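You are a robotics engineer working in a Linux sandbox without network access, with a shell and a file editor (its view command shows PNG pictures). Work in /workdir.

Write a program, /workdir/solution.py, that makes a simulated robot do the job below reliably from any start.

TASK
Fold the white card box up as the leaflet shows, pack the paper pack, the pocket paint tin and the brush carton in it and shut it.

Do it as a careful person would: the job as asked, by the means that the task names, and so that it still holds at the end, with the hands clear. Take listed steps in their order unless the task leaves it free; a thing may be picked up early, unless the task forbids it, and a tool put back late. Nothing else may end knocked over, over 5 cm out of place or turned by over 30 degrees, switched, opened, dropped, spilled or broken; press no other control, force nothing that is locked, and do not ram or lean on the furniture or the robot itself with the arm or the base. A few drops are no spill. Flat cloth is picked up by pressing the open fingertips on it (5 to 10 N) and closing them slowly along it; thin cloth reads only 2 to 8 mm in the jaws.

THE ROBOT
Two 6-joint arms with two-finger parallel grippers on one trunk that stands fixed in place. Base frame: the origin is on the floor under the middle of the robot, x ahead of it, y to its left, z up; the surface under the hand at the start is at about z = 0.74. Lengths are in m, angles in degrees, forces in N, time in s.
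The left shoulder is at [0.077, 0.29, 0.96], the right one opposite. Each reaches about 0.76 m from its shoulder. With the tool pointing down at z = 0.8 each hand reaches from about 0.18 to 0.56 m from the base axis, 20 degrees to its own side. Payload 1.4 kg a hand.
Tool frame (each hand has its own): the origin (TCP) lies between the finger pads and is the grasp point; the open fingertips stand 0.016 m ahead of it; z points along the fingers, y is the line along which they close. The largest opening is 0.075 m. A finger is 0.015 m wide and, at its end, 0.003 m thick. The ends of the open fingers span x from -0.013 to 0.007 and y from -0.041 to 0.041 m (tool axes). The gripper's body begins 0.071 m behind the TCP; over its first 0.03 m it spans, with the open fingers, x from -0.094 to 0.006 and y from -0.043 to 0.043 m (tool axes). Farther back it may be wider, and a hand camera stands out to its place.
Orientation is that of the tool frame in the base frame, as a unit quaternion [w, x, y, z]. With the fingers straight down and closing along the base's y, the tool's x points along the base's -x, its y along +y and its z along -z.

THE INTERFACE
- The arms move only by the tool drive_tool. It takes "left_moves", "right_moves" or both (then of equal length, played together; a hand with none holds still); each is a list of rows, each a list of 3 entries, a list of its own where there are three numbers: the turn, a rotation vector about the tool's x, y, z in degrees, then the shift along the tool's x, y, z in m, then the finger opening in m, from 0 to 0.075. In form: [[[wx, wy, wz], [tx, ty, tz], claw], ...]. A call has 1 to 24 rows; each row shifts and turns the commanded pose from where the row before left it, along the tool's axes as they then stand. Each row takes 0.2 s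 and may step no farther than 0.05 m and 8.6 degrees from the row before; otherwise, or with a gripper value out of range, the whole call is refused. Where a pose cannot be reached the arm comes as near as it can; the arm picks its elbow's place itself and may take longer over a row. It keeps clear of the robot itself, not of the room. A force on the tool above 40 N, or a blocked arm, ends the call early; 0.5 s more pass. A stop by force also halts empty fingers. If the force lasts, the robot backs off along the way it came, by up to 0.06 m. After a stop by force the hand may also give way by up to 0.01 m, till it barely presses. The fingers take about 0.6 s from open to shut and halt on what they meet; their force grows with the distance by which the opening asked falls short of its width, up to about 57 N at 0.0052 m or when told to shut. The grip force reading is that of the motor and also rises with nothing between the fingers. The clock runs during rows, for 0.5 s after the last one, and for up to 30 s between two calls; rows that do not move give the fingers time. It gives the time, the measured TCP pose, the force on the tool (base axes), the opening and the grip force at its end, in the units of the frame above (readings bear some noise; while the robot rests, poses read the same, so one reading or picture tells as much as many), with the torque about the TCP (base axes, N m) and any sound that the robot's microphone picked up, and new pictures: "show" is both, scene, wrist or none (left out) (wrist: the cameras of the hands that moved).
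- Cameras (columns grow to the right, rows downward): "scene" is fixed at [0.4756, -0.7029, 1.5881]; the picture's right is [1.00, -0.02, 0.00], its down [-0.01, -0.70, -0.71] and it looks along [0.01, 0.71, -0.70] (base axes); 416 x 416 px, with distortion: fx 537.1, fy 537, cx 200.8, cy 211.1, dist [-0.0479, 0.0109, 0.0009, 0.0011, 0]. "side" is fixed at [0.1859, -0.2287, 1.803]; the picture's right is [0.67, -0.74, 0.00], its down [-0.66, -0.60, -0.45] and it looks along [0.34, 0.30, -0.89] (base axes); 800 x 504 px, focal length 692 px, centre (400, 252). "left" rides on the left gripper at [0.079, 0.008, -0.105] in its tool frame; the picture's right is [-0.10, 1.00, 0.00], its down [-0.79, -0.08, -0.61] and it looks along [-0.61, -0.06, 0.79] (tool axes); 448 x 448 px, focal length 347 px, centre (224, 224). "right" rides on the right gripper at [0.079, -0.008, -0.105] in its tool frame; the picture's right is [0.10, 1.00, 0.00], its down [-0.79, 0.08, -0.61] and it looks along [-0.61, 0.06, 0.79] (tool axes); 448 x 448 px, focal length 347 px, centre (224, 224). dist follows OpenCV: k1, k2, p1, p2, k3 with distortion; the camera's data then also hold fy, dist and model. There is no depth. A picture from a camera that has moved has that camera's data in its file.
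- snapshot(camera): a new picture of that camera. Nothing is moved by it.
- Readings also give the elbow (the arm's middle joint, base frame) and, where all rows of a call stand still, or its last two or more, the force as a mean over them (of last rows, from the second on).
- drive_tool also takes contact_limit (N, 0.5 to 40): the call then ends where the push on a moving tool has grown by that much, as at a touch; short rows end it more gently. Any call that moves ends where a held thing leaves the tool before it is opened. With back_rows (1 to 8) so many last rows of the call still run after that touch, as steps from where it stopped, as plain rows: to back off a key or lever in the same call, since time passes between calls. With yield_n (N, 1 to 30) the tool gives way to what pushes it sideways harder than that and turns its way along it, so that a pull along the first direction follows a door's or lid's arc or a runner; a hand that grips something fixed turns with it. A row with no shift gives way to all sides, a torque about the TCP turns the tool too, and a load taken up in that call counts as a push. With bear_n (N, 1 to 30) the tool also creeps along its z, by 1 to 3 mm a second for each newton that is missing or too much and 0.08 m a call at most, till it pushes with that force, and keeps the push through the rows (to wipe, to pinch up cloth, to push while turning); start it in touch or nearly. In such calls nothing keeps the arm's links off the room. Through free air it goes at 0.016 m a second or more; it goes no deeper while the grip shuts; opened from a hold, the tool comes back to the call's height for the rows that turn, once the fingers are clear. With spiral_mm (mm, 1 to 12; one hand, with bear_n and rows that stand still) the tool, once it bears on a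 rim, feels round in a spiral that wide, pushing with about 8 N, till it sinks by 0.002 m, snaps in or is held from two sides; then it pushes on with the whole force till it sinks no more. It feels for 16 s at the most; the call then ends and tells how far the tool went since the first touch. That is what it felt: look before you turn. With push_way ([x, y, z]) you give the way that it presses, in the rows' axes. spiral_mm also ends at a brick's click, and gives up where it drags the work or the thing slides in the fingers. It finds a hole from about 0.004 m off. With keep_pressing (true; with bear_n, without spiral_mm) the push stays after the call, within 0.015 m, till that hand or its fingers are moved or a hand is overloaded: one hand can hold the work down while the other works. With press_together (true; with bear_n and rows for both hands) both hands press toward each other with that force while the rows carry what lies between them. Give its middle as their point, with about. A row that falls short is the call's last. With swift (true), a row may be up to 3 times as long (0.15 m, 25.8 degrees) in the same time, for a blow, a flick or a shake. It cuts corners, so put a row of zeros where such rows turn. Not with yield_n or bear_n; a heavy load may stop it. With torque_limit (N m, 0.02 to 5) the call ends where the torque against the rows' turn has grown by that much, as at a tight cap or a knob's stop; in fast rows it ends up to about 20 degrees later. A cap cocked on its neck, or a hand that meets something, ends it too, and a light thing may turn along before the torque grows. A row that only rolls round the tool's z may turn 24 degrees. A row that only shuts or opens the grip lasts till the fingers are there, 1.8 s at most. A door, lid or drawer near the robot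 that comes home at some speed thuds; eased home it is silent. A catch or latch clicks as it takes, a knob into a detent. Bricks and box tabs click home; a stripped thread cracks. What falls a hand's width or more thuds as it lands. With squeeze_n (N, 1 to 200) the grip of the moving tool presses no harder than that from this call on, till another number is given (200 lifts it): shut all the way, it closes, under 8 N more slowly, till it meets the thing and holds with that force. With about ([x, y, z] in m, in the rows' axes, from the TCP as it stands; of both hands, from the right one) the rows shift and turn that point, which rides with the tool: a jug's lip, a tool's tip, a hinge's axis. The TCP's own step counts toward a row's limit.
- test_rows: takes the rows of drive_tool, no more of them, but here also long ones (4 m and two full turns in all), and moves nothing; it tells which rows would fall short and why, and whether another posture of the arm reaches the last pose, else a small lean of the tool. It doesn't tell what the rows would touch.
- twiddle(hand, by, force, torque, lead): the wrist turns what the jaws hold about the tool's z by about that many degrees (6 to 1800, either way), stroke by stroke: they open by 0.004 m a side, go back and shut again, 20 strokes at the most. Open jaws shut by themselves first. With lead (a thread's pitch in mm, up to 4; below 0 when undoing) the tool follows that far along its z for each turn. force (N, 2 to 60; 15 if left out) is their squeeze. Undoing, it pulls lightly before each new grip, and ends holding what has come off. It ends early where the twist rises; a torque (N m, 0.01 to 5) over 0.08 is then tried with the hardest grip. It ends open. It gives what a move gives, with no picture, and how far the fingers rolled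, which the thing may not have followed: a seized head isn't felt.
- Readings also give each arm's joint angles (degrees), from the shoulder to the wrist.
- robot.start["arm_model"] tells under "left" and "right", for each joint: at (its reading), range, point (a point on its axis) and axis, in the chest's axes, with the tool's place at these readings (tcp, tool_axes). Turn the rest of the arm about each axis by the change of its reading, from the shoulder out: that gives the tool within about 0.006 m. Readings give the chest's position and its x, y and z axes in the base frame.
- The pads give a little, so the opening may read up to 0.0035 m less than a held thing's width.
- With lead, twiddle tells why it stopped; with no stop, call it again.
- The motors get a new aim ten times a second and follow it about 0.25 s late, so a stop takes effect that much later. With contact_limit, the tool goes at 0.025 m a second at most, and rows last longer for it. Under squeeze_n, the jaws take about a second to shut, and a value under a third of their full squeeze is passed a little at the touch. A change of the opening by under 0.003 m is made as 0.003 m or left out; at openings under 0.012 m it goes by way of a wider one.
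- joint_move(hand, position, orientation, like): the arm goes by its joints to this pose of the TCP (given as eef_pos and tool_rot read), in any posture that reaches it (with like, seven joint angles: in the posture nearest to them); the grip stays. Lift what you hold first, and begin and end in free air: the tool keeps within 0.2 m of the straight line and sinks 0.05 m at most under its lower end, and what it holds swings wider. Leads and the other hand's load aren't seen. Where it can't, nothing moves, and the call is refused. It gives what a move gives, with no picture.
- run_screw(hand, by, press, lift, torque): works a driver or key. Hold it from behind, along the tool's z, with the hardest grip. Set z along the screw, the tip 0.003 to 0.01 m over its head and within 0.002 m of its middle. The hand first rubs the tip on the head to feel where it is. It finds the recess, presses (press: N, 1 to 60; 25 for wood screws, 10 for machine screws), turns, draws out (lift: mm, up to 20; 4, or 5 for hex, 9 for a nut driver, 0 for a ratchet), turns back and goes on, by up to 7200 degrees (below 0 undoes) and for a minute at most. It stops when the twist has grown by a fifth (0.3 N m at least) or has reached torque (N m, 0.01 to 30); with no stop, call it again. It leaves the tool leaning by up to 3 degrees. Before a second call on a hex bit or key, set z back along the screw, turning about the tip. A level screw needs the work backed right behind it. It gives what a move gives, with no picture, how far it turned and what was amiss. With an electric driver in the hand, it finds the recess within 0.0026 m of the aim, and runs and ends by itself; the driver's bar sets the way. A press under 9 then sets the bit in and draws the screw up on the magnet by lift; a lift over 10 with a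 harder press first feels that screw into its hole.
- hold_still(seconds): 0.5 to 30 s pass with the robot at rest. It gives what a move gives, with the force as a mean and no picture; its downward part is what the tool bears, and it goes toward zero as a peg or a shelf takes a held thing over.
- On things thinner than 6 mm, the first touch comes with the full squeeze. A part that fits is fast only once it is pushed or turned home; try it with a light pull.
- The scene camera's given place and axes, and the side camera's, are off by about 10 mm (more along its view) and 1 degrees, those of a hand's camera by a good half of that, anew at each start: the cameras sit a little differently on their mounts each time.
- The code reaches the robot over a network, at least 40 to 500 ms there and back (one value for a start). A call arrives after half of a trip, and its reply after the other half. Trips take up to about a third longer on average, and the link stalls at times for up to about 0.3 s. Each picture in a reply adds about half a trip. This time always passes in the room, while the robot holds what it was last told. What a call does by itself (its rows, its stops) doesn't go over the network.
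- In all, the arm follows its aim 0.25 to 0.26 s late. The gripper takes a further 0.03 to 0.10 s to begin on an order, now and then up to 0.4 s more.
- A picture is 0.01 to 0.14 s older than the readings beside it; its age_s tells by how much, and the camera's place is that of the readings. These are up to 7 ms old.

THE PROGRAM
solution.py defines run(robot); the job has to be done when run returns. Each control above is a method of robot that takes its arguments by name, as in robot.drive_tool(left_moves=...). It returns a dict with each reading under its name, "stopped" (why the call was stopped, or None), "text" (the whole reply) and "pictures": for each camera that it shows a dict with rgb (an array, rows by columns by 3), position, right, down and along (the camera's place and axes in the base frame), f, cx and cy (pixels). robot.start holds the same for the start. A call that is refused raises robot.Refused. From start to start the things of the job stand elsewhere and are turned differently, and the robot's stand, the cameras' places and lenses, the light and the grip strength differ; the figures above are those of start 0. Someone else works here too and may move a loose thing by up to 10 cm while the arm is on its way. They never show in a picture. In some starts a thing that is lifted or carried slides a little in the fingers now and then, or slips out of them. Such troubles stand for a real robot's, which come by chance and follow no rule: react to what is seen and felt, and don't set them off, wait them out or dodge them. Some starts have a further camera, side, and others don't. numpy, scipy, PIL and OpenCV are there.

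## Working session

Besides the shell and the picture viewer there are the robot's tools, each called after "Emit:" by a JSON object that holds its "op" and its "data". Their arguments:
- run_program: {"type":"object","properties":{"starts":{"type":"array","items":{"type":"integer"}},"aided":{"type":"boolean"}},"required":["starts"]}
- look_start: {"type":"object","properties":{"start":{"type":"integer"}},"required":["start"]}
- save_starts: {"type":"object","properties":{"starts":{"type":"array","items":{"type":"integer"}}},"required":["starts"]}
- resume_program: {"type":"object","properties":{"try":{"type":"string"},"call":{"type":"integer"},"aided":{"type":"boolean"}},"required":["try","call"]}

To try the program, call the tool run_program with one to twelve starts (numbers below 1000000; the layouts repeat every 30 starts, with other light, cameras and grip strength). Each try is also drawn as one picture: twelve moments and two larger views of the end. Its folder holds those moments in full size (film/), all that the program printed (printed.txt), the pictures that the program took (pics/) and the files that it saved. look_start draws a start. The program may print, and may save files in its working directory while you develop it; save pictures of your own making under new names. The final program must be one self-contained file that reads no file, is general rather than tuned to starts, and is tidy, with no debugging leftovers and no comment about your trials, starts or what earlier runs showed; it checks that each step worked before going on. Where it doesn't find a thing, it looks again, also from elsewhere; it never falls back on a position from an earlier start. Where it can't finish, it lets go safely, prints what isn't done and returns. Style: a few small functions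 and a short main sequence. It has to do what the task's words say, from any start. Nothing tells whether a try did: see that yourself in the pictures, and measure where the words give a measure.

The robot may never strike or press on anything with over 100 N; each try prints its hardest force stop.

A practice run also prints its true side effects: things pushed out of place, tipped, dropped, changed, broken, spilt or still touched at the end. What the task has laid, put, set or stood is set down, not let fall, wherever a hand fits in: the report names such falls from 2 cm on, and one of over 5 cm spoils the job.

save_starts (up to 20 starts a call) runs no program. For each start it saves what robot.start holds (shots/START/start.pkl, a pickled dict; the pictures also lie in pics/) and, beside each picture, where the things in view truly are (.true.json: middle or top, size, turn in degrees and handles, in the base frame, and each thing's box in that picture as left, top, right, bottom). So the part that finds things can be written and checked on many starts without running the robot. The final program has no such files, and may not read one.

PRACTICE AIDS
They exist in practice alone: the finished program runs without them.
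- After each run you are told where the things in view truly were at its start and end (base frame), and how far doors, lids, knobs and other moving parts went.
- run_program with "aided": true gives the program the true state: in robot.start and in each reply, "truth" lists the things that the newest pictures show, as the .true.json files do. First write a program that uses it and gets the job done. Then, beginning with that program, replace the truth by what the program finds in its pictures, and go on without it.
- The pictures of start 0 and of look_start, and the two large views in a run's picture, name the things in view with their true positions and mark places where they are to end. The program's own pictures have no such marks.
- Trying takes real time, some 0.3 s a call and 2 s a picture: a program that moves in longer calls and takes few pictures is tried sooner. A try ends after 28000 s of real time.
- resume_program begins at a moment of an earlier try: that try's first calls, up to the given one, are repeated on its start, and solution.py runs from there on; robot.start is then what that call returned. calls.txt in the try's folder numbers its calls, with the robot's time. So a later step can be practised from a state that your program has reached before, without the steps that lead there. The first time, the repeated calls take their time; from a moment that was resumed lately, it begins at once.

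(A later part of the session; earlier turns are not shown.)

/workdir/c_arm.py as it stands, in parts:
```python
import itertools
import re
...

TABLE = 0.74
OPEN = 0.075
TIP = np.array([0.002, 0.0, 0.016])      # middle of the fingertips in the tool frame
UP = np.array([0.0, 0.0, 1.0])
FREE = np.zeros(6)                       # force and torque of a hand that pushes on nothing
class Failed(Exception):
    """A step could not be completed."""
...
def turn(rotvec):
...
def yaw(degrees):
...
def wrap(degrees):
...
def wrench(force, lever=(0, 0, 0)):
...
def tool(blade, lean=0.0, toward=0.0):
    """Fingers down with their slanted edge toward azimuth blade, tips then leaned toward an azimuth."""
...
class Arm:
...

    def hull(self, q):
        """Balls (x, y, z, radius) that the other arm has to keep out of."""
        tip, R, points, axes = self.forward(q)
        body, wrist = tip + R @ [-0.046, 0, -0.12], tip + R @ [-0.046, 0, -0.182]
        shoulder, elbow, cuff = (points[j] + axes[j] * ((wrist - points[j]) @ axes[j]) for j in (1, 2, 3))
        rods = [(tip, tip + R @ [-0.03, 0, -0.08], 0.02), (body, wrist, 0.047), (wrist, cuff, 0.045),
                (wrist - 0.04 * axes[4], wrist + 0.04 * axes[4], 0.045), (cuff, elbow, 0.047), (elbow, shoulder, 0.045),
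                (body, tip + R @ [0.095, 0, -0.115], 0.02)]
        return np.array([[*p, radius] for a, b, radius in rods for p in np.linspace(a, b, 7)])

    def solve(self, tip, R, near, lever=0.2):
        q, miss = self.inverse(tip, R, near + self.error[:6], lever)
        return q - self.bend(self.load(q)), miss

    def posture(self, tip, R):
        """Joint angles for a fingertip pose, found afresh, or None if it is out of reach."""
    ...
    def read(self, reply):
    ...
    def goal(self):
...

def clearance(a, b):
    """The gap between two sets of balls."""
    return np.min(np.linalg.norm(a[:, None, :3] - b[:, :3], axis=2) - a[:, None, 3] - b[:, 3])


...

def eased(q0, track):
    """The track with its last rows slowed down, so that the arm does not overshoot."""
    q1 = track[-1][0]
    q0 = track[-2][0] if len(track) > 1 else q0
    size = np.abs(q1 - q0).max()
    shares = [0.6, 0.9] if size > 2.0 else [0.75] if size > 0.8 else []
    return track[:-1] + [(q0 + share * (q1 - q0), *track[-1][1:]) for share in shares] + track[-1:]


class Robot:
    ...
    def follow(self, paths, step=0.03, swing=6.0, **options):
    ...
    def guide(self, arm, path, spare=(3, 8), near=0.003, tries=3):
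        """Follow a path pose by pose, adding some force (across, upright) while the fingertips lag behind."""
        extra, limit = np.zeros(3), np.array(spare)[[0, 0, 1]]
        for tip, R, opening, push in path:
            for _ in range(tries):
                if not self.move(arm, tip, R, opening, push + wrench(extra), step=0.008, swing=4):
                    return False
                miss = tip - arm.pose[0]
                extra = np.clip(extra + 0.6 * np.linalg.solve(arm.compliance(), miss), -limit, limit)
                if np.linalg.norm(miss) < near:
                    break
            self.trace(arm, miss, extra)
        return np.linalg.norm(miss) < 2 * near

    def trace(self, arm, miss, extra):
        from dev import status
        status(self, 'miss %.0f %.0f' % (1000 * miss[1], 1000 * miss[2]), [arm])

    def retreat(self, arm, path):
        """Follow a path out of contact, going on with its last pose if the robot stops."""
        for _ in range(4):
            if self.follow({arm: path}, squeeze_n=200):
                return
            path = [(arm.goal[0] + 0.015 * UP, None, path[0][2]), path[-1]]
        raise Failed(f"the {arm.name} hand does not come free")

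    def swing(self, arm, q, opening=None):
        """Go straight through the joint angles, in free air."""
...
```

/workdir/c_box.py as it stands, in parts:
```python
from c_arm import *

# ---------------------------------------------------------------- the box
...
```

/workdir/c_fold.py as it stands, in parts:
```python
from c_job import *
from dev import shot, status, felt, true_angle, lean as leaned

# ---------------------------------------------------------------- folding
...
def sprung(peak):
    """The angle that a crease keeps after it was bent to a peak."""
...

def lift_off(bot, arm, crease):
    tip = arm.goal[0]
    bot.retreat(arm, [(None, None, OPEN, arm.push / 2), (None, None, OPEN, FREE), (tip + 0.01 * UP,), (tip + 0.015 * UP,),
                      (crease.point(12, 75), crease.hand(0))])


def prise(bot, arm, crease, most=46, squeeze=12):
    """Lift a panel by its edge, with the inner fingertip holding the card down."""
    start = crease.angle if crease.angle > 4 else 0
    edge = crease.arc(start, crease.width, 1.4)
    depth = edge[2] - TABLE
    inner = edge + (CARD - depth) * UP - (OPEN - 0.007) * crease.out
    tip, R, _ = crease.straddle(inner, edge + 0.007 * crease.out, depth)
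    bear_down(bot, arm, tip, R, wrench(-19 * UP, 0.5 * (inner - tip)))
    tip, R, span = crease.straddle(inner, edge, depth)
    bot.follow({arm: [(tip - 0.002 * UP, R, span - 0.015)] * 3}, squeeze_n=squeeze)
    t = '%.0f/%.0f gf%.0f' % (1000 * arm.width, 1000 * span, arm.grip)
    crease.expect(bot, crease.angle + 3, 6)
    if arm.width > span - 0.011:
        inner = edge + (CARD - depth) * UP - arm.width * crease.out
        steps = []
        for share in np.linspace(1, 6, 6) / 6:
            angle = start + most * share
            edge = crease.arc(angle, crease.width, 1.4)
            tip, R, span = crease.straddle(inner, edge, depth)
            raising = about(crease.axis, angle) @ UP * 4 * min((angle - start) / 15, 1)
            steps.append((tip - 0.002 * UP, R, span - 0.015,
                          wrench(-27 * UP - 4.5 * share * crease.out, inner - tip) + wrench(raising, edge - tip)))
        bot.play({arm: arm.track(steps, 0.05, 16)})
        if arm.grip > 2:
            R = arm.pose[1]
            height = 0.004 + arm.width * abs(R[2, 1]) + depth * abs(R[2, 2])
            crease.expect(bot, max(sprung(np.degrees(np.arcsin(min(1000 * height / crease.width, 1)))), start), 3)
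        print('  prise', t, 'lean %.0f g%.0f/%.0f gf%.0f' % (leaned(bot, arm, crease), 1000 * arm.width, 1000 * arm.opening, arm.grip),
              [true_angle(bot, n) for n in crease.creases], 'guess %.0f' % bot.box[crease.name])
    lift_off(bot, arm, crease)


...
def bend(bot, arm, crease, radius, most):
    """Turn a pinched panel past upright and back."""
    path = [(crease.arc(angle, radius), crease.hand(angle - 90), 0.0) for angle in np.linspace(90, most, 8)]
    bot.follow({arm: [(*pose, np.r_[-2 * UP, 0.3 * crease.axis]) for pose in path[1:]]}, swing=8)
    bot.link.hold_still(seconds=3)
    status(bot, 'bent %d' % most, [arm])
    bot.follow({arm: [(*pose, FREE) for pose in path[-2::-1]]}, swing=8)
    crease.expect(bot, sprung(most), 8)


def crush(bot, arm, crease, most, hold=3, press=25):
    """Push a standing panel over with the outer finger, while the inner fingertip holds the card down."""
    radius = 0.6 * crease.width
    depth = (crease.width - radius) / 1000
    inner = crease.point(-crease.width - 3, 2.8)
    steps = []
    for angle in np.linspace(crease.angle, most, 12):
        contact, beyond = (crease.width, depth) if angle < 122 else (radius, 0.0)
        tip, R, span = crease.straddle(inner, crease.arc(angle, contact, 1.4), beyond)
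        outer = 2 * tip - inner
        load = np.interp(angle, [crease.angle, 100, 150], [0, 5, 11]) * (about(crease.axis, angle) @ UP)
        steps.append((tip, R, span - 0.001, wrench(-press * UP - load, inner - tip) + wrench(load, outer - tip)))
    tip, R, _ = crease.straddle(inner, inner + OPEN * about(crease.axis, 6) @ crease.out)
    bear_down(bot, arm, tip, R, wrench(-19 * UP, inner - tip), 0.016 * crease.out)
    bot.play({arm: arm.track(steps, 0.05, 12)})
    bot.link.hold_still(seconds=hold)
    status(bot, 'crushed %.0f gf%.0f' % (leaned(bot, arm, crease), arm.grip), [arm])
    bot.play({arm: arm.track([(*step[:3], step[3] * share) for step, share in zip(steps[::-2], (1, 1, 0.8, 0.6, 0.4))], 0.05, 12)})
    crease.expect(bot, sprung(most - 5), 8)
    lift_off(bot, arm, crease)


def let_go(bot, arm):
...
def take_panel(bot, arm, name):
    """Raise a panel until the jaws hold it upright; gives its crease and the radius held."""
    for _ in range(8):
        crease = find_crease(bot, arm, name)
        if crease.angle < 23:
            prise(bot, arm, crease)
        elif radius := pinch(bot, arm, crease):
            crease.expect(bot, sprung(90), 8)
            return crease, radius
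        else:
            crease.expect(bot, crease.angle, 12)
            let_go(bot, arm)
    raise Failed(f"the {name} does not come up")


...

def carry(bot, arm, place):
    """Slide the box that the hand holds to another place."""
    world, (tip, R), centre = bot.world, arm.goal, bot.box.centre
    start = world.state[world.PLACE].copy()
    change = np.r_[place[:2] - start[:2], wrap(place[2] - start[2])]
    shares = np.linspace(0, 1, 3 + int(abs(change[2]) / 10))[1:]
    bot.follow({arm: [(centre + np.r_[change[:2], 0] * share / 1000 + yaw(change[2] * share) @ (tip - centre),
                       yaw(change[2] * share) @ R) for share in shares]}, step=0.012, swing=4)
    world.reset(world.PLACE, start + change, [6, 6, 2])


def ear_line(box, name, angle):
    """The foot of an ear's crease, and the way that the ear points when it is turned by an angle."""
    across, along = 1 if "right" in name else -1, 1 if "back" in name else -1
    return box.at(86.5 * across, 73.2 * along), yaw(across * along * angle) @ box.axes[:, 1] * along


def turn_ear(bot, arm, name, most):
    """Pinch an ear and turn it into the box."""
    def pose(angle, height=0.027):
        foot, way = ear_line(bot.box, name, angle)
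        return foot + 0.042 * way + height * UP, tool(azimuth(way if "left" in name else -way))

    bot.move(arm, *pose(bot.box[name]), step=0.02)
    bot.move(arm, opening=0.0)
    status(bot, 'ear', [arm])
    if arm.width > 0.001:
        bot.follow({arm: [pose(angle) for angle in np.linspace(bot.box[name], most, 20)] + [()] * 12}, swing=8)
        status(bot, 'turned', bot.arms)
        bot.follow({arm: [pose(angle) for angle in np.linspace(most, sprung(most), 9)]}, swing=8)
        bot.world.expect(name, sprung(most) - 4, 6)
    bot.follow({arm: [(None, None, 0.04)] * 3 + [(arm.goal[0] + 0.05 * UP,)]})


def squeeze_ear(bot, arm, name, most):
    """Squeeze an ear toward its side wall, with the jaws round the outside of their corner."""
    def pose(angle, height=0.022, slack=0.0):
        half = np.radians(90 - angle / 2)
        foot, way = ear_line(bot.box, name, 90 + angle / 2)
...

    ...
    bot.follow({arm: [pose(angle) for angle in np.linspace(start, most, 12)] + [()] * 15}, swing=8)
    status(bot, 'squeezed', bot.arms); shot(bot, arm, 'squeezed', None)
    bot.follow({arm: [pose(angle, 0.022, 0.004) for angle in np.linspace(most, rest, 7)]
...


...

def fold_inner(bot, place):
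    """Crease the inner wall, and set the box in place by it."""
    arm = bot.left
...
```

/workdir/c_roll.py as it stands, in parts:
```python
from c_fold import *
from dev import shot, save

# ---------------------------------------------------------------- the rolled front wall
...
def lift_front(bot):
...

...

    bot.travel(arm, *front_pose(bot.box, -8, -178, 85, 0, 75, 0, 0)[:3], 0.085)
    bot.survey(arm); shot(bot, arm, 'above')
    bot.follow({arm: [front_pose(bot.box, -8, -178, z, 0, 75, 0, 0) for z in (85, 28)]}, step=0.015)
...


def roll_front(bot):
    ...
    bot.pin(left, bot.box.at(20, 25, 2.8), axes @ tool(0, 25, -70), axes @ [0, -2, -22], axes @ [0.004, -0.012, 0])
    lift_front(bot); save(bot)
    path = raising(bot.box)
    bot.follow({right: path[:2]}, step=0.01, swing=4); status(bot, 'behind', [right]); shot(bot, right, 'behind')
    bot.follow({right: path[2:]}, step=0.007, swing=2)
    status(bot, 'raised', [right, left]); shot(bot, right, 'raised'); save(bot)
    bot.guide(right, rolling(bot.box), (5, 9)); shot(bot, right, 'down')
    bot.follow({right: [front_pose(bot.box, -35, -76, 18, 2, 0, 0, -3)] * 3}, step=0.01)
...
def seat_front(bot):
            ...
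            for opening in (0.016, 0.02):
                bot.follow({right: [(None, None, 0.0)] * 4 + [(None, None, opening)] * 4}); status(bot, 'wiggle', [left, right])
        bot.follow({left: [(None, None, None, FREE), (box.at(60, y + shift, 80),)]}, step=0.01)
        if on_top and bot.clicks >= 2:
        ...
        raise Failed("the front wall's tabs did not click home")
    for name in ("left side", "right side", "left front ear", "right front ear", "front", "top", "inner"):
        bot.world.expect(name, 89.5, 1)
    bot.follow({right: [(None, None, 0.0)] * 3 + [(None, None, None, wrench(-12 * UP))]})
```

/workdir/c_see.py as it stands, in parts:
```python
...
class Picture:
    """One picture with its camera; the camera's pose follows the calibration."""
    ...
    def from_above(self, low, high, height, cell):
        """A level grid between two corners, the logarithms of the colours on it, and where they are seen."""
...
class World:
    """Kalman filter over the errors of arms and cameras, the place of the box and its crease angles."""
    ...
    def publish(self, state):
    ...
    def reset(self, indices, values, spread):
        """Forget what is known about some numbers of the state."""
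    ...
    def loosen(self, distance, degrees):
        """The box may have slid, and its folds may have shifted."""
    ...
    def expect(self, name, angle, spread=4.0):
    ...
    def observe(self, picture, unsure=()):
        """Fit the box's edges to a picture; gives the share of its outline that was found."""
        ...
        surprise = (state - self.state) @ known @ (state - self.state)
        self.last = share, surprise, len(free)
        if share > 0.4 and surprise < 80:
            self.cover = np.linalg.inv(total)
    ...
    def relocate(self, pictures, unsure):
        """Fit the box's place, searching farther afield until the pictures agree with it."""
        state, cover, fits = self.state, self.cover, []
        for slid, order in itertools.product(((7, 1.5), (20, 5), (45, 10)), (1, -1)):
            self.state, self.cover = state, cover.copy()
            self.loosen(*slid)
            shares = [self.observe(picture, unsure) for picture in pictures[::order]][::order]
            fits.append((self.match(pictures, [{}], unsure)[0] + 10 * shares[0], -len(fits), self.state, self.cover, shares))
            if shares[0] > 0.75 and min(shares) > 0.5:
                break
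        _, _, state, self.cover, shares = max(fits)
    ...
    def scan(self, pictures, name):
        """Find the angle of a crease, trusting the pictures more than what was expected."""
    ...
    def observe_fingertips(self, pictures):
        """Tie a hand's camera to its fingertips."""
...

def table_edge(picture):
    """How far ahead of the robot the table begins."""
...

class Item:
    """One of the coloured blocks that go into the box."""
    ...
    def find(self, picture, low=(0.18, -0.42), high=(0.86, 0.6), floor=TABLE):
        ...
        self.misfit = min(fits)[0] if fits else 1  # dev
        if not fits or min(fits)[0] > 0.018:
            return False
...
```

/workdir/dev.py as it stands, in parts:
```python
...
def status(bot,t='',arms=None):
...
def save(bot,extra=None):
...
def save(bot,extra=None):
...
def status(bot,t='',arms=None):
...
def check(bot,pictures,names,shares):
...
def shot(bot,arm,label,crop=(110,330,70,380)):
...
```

```bash
cd /workdir && grep -v "at limit" runs/076_start18/log.txt | sed -n '/saved at 223/,$p' | cut -c1-140 | head -75
```

```text
saved at 223
226 see top -0/0 inner 0/0 at 393 212 2 
  prise 69/68 gf8 lean 29 g63/49 gf6 [20.0, 24.6] guess 18
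235 see top -1/4 inner 14/6 at 392 214 3 
  prise 69/68 gf9 lean 28 g60/46 gf6 [19.3, 33.3] guess 28
244 see top -2/4 inner 19/11 at 388 219 4 
  prise 67/67 gf10 lean 29 g57/43 gf8 [15.2, 44.8] guess 32
253 see top -1/5 inner 25/17 at 386 223 5 
256 pinched 16 gf6 l(-14,-136,39)F(0,-0,-2)g5 L=81 LF=87 front=3 top=17 inner=64 | 17 -2 0 t0
259 bent 130 l(-21,-108,27)F(0,0,0)g2 front=0 top=15 inner=116 | 13 4 0 t0
264 see top -1/7 inner 72/66 at 386 182 0 
saved at 264
272 see at 387 182 -0 
275 pinched r(-9,-133,28)F(0,0,-0)g2 top=9 inner=80 | 14 -1 0 t0
276 lifted r(-8,-117,66)F(-0,-0,7)g2 front=42 top=5 inner=43 | 14 -1 -1 t0
277 lowered r(-9,-131,41)F(1,1,-5)g40 front=19 inner=65 | 14 -1 -1 t0
saved at 277
278 behind r(-7,-121,33)F(0,2,1)g75  | 14 -1 -1 t0
280 raised r(-26,-65,73)F(-1,7,0)g75 l(16,26,2)F(-0,-2,-22)g0 front=73 | 14 -1 -1 t0
saved at 281
284 miss 0 -4 r(-29,-67,71)F(-3,0,2)g60 front=81 | 14 -1 -1 t0
287 miss -1 1 r(-38,-70,60)F(-1,-1,2)g47  | 14 -1 -1 t0
290 miss 2 5 r(-40,-75,48)F(2,4,-7)g44 front=71 top=10 inner=94 | 13 -1 -1 t0
293 miss -3 1 r(-38,-73,44)F(4,2,-13)g45 LF=96 front=80 RF=100 | 13 -1 -1 t0
296 miss -6 -6 r(-38,-73,43)F(6,-0,-17)g42 L=84 LF=101 front=84 inner=96 R=85 RF=105 | 13 -1 -1 t0
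299 miss 1 14 r(-37,-81,16)F(4,-3,-14)g37 L=90 LF=90 front=90 top=25 inner=134 R=90 RF=90 | 13 -1 -1 t0
302 miss 1 12 r(-34,-80,12)F(1,-7,-0)g28 top=35 inner=130 | 14 -3 0 t0
305 miss 2 -6 r(-31,-79,27)F(1,-1,-3)g16 top=32 | 14 -7 2 t0
307 clamped r(-34,-79,25)F(1,1,-7)g10 l(15,24,2)F(-0,-1,-20)g0 top=48 inner=127 | 14 -7 2 t0
  STOP 311 stopped in row 6 (right hand): the held thing left the tool; the commanded pose is now the measured one
312 on strip l(55,-78,53)F(1,-1,-9)g0 top=56 inner=121 | 16 -11 0 t0
  ! 314 heard: click, click
314 wiggle l(53,-75,45)F(-0,-0,-25)g0 r(-32,-79,22)F(0,1,-3)g16 top=82 inner=99 | 16 -11 -1 t0
315 wiggle l(41,-51,4)F(-2,0,-16)g0 r(-33,-77,22)F(0,1,-2)g20  | 17 -9 -1 t0
saved at 317
320 see LW 1/1 at 385 179 -0 
  prise 64/68 gf15 lean 27 g57/44 gf10 [45.9] guess 20
329 see LW 19/19 at 385 179 -0 
  prise 63/68 gf16 lean 24 g54/39 gf7 [63.8] guess 35
338 see LW 29/29 at 385 179 0 
341 pinched 16 gf8 l(-79,210,28)F(-0,-0,-1)g4 back=-3 LW=84 | 18 -3 -1 t1
343 bent 130 l(-60,211,24)F(-3,0,-4)g2 LW=128 | 18 -3 -1 t1
348 see LW 72/73 at 385 177 -0 
352 crushed 25 gf0 l(-49,218,8)F(0,-1,-25)g23 LW=151 | 17 -1 -1 t0
358 see LW 87/87 at 385 177 -0 
362 see RW 1/0 at 385 177 -0 
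  prise 71/68 gf15 lean 23 g63/50 gf8 [46.0] guess 18
371 see RW 18/19 at 385 177 -0 
  prise 69/68 gf9 lean 20 g57/43 gf7 [65.1] guess 30
380 see RW 29/30 at 385 177 -0 
383 pinched 16 gf16 l(82,216,27)F(0,1,-3)g2 LW=87 RW=89 | 16 -2 0 t0
385 bent 130 l(66,215,22)F(6,1,-6)g2 RW=130 | 17 -2 0 t0
390 see RW 74/74 at 387 177 -1 
394 crushed 21 gf0 l(35,209,-1)F(0,0,-24)g23 RW=160 | 17 -2 -1 t1
400 see RW 93/92 at 387 177 -1 [0.8 0.6 0.9 0.6]
saved at 400
403 see flap 1/1 at 387 177 -1 [1.  0.5 1.  0.6]
  prise 66/68 gf6 lean 25 g59/45 gf10 [44.2] guess 18
412 see flap 18/17 at 387 177 -1 [1.  0.5 0.9 0.6]
  prise 65/68 gf6 lean 23 g55/40 gf7 [61.1] guess 32
421 see flap 28/28 at 387 177 -1 [1.  0.6 0.9 0.6]
424 pinched 16 gf7 l(-23,268,28)F(0,-0,0)g3 flap=88 RW=92 | 17 -2 -0 t1
426 bent 130 l(-24,253,22)F(0,1,-2)g3 flap=130 | 17 -2 -0 t1
431 see flap 73/74 at 387 176 -1 [0.9 0.5 0.9 0.5]
435 crushed 19 gf0 l(-26,237,6)F(-1,1,-27)g21 top=79 inner=101 flap=164 | 17 -1 0 t1
441 see flap 94/94 at 387 175 -1 [0.9 0.5 0.9 0.5]
saved at 441
444 see flap 94/94 at 387 175 -1 [0.9 0.5 0.9 0.5]
446 pinched l(-26,271,23)F(-1,1,-6)g2 flap=90 | 17 0 -0 t1
448 lifted l(-26,171,186)F(-0,-2,1)g2 lid=12 flap=56 | 16 0 -0 t2
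449 let go l(-26,242,143)F(0,-2,4)g60 lid=-0 flap=78 | 17 1 -0 t1
saved at 449
```

```bash
cd /workdir && mkdir -p old && cp c_*.py dev.py old/ && python3 - <<'EOF'
import re
# ---- c_arm: move the offline-only helpers out
s=open('c_arm.py').read()
def cut(s,a,b):
    i=s.index(a);j=s.index(b,i);return s[:i]+s[j:],s[i:j]
s,hull=cut(s,'    def hull(self, q):','    def solve(')
s,rest=cut(s,'def clearance(a, b):','def eased(')
s,_=cut(s,'    def trace(self','    def retreat(')
s=s.replace("            self.trace(arm, miss, extra)\n","            dev.status(self, 'miss %.0f %.0f' % (1000 * miss[1], 1000 * miss[2]), [arm])\n")
s=s.replace("TABLE = 0.74\n","import dev\nTABLE = 0.74\n",1)
open('c_arm.py','w').write(s)
open('x_hull.py','w').write('from c_arm import *\n'+'\n'.join(l[4:] for l in hull.split('\n'))+'\n'+rest)
# ---- c_see
s=open('c_see.py').read()
s=s.replace("        self.last = share, surprise, len(free)\n","")
s,_=cut(s,'def table_edge(picture):','class Item:')
s=s.replace('class Item:','''def table_edge(pictures):
    """How far ahead of the robot the green table begins."""
    greens = []
    for picture in pictures:
        grid, view, seen = picture.from_above((0.25, -0.15), (0.42, 0.6), TABLE, 0.004)
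        greens.append(np.percentile((view @ [-1.5, 2, -0.5]) * seen, 90, axis=1))
    green = np.max([green / max(green.max(), 0.1) for green in greens], axis=0)
    return grid[np.argmax(green > 0.55), 0, 0]


class Item:''')
s=s.replace('''        for slid, order in itertools.product(((7, 1.5), (20, 5), (45, 10)), (1, -1)):
            self.state, self.cover = state, cover.copy()
            self.loosen(*slid)
''','''        for (*slid, turned), order in itertools.product(((7, 1.5, 0), (20, 5, 0), (45, 10, 0), (45, 8, 25), (45, 8, -25)), (1, -1)):
            self.cover = cover.copy()
            self.publish(state + turned * (np.arange(len(state)) == self.PLACE.stop - 1))
            self.loosen(*slid)
''')
s=s.replace('''            if shares[0] > 0.75 and min(shares) > 0.5:
                break''','''            if max(fits)[4][0] > (0.75 if len(fits) < 6 else 0.55) and min(max(fits)[4]) > 0.45:
                break''')
s=s.replace("min(fits)[0] > 0.018:","min(fits)[0] > (0.022 if picture.arm else 0.035):")
open('c_see.py','w').write(s)
EOF
cat > c_job.py <<'EOF'
from c_see import *

# ---------------------------------------------------------------- moving about and looking

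PARK = {"left": (0.20, 0.47, 0.97), "right": (0.20, -0.47, 0.97)}


def azimuth(vector):
    return np.degrees(np.arctan2(vector[1], vector[0]))


class Job(Robot):
    """The robot together with what it knows of the box and the things to pack."""

    def __init__(self, link):
        super().__init__(link)
        self.world = World(self)
        self.fixed = [name for name in ("side", "scene") if name in link.start["pictures"]]
        self.place, self.calibrated = None, []
        self.items = [Item("paper pack", (88, 55, 16), (235, 135, 60), (-22, 35, 0)),
                      Item("paint tin", (95, 45, 18), (50, 125, 120), (-22, -27, 0)),
                      Item("brush carton", (110, 24, 17), (105, 60, 130), (52, 4, -90))]

    @property
    def box(self):
        return self.world.box

    def picture(self, name):
        picture = Picture(name, self.link.snapshot(camera=name)["pictures"][name], self)
        picture.calibrate(self.world.state[World.PARTS[name]])
        return picture

    def rise(self, arm, height):
        tip, R = arm.goal
        if tip[2] < TABLE + height - 0.003:
            self.move(arm, np.r_[tip[:2], TABLE + height], R)

    def travel(self, arm, tip, R, opening=None, height=0.1):
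        """Go to a pose by way of free air."""
        self.rise(arm, height)
        above = np.r_[tip[:2], max(tip[2], TABLE + height)]
        q = arm.posture(above, R)
        if q is None or not self.swing(arm, q, opening):
            raise Failed(f"the {arm.name} hand cannot get there")
        if tip[2] < above[2] - 0.001:
            self.move(arm, tip, R)

    def park(self, arm, height=0.08):
        tip = np.array(PARK[arm.name])
        if np.linalg.norm(arm.goal[0] - tip) > 0.04:
            self.travel(arm, tip, tool(azimuth(tip - arm.points[0])), OPEN, height)

    def stand_clear(self):
        """Let go of everything and take both hands away."""
        for arm in self.arms:
            for move in (lambda: self.follow({arm: [(None, None, min(arm.width + 0.012, OPEN), FREE)] * 4}, squeeze_n=200),
                         lambda: self.rise(arm, 0.04), lambda: self.rise(arm, 0.1), lambda: self.park(arm, 0)):
                with contextlib.suppress(Failed, self.link.Refused):
                    move()

    def calibrate(self, arm, target):
        """Learn the arm's errors from several views of the blank."""
        if arm.name in self.calibrated:
            return
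        ahead, reach = azimuth(target - arm.points[0]), np.clip(np.linalg.norm((target - arm.points[0])[:2]), 0.36, 0.54)
        pictures = []
        for farther, height, roll, lean, aside in ((-0.06, 0.17, 0, 5, 0), (0.0, 0.13, 70, 15, 30),
                                                   (0.02, 0.1, -70, 15, -30), (-0.1, 0.1, 0, 20, 0)):
            tip = arm.points[0] * [1, 1, 0] + yaw(ahead) @ [reach + farther, 0, TABLE + height]
            self.travel(arm, tip, tool(ahead + roll, max(lean, 220 * (reach + farther - 0.41)), ahead + aside), OPEN)
            pictures.append(self.picture(arm.name))
            if not self.world.observe(pictures[-1]):
                self.world.relocate([self.picture(name) for name in self.fixed], ())
                self.world.observe(pictures[-1])
            dev.check(self, pictures[-1:], (), [1])
        self.world.observe_fingertips(pictures)
        self.calibrated.append(arm.name)

    def survey(self, arm, names=()):
        """Find the box again after it was handled, and the angle that some creases have kept."""
        world = self.world
        pictures = [self.picture(name) for name in ((arm.name, self.fixed[0]) if arm else self.fixed)]
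        shares = world.relocate(pictures, names)
        if names:
            for name in names[::-1]:
                world.scan(pictures, name)
            shares = np.maximum(shares, [world.observe(picture) for picture in pictures])
        dev.check(self, pictures, names, shares)
        if not any(shares):
            raise Failed("the box is not to be seen")

    def pin(self, arm, point, R, push, way):
        """Hold the card down with the shut fingertips, which come in from the side."""
        self.travel(arm, point + 0.05 * UP - way, R, 0.0)
        if not (self.move(arm, point + 0.012 * UP, step=0.02)
                and self.follow({arm: [(point - 0.003 * UP,), (point, R, None, wrench(push))]}, step=0.008)):
            raise Failed(f"the {arm.name} hand cannot hold the box down")

    def unpin(self, arm, way):
        tip = arm.goal[0]
        self.retreat(arm, [(None, None, None, FREE), (tip + 0.015 * UP,), (tip + 0.07 * UP - way,)])
EOF
sed -i 's/^import itertools/import contextlib\nimport itertools/' c_arm.py
python3 - <<'EOF'
import re
s=open('/workdir/c_fold.py').read()
s=s.replace("from dev import shot, status, felt, true_angle, lean as leaned\n","")
s=s.replace("    t = '%.0f/%.0f gf%.0f' % (1000 * arm.width, 1000 * span, arm.grip)\n","    dev.note = '%.0f/%.0f gf%.0f z%.0f' % (1000 * arm.width, 1000 * span, arm.grip, 1000 * (arm.pose[0][2] - TABLE))\n")
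i=s.index("        print('  prise', t");j=s.index("    lift_off(bot, arm, crease)",i)
s=s[:i]+"    dev.prised(bot, arm, crease)\n"+s[j:]
s=s.replace("; shot(bot, arm, 'squeezed', None)","")
s=re.sub(r"(?m)^(\s+)status\(",r"\1dev.status(",s)
s=s.replace("def prise(bot, arm, crease, most=46, squeeze=12):","def prise(bot, arm, crease):").replace("squeeze_n=squeeze)","squeeze_n=12)").replace("start + most * share","start + 46 * share")
s=s.replace("def crush(bot, arm, crease, most, hold=3, press=25):","def crush(bot, arm, crease, most):").replace("-press * UP","-25 * UP").replace("seconds=hold","seconds=1.5").replace("seconds=3)","seconds=1.5)")
s=s.replace("            crease.expect(bot, sprung(90), 8)\n","            crease.expect(bot, max(sprung(90), crease.angle), 8)\n")
i=s.index("def carry(");j=s.index("def ear_line")
s=s[:i]+'''def carry(bot, arm, place):
    """Slide the box that the hand holds toward another place, as far as the hand can turn."""
    world, (tip, R), centre = bot.world, arm.goal, bot.box.centre
    start = world.state[world.PLACE].copy()
    change = np.r_[place[:2] - start[:2], wrap(place[2] - start[2])]
    path, done = [(tip, R)], np.zeros(3)
    for step in np.linspace(0, change, 3 + int(abs(change[2]) / 8))[1:]:
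        pose = centre + np.r_[step[:2], 0] / 1000 + yaw(step[2]) @ (tip - centre), yaw(step[2]) @ R
        if arm.posture(*pose) is None:
            break
        path, done = path + [pose], step
    bot.follow({arm: path}, step=0.012, swing=4)
    dev.status(bot, 'carried', [arm])
    world.reset(world.PLACE, start + done, [6, 6, 2])


def set_box(bot, place, within=(14, 14, 3.5)):
    """Bring the box to a place (x, y in mm, yaw) by one of its sides, unless it is there."""
    for _ in range(6):
        miss = bot.world.state[World.PLACE] - place
        if np.all(np.abs([*miss[:2], wrap(miss[2])]) < within):
            return
        bot.park(bot.right)
        take_panel(bot, bot.left, "left side")
        if abs(wrap(miss[2])) > 70:                      # crosswise, the blank needs more room in front of the robot
            carry(bot, bot.left, [455, bot.box.centre[1] * 1000, bot.box.yaw])
            carry(bot, bot.left, [455, bot.box.centre[1] * 1000, 50 * np.sign(wrap(miss[2]))])
        if abs(wrap(bot.box.yaw - place[2])) <= 70:
            carry(bot, bot.left, place)
        let_go(bot, bot.left)
        bot.survey(bot.left, ("left side",))
    raise Failed("the box does not stay in place")


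'''+s[j:]
s=s.replace("def fold_inner(bot, place):","def fold_inner(bot):").replace("        carry(bot, arm, place)\n        crease = Crease","        carry(bot, arm, bot.place)\n        crease = Crease")
open('/workdir/c_fold.py','w').write(s)

s=open('/workdir/c_roll.py').read()
s=s.replace("from dev import shot, save\n","")
s=s.replace("; save(bot)","").replace("; shot(bot, arm, 'above')","").replace("; shot(bot, right, 'behind')","").replace("; shot(bot, right, 'raised')","").replace("; shot(bot, right, 'down')","")
s=re.sub(r"(?m)^(\s+)(.*); status\(",r"\1\2\n\1status(",s)
s=re.sub(r"(?m)^(\s+)status\(",r"\1dev.status(",s)
s=s.replace('''                bot.follow({right: [(None, None, 0.0)] * 4 + [(None, None, opening)] * 4})
                dev.status(bot, 'wiggle', [left, right])''','''                if bot.clicks < 2:
                    bot.follow({right: [(None, None, 0.0)] * 4 + [(None, None, opening)] * 4})
                    dev.status(bot, 'wiggle', [left, right])''')
s=s.replace('''    for name in ("left side", "right side", "left front ear", "right front ear", "front", "top", "inner"):
        bot.world.expect(name, 89.5, 1)
    bot.follow({right: [(None, None, 0.0)] * 3 + [(None, None, None, wrench(-12 * UP))]})
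''','''    for name in ("left side", "right side", "left front ear", "right front ear", "front", "top", "inner"):
        bot.world.expect(name, {"top": 78, "inner": 101}.get(name, 89.5), 1)
    bot.stand_clear()
''')
open('/workdir/c_roll.py','w').write(s)
EOF
sed -n '28,100p' c_roll.py | grep -n "dev\.\|^$" | head -30
```

```text
2:
3:
7:
11:
16:    dev.status(bot, 'pinched', [arm])
20:    dev.status(bot, 'lifted', [arm])
23:    dev.status(bot, 'lowered', [arm])
24:
25:
34:    dev.status(bot, 'behind', [right])
36:    dev.status(bot, 'raised', [right, left])
39:    dev.status(bot, 'clamped', [right, left])
42:
43:
54:        dev.status(bot, 'on strip', [left])
61:                    dev.status(bot, 'wiggle', [left, right])
```

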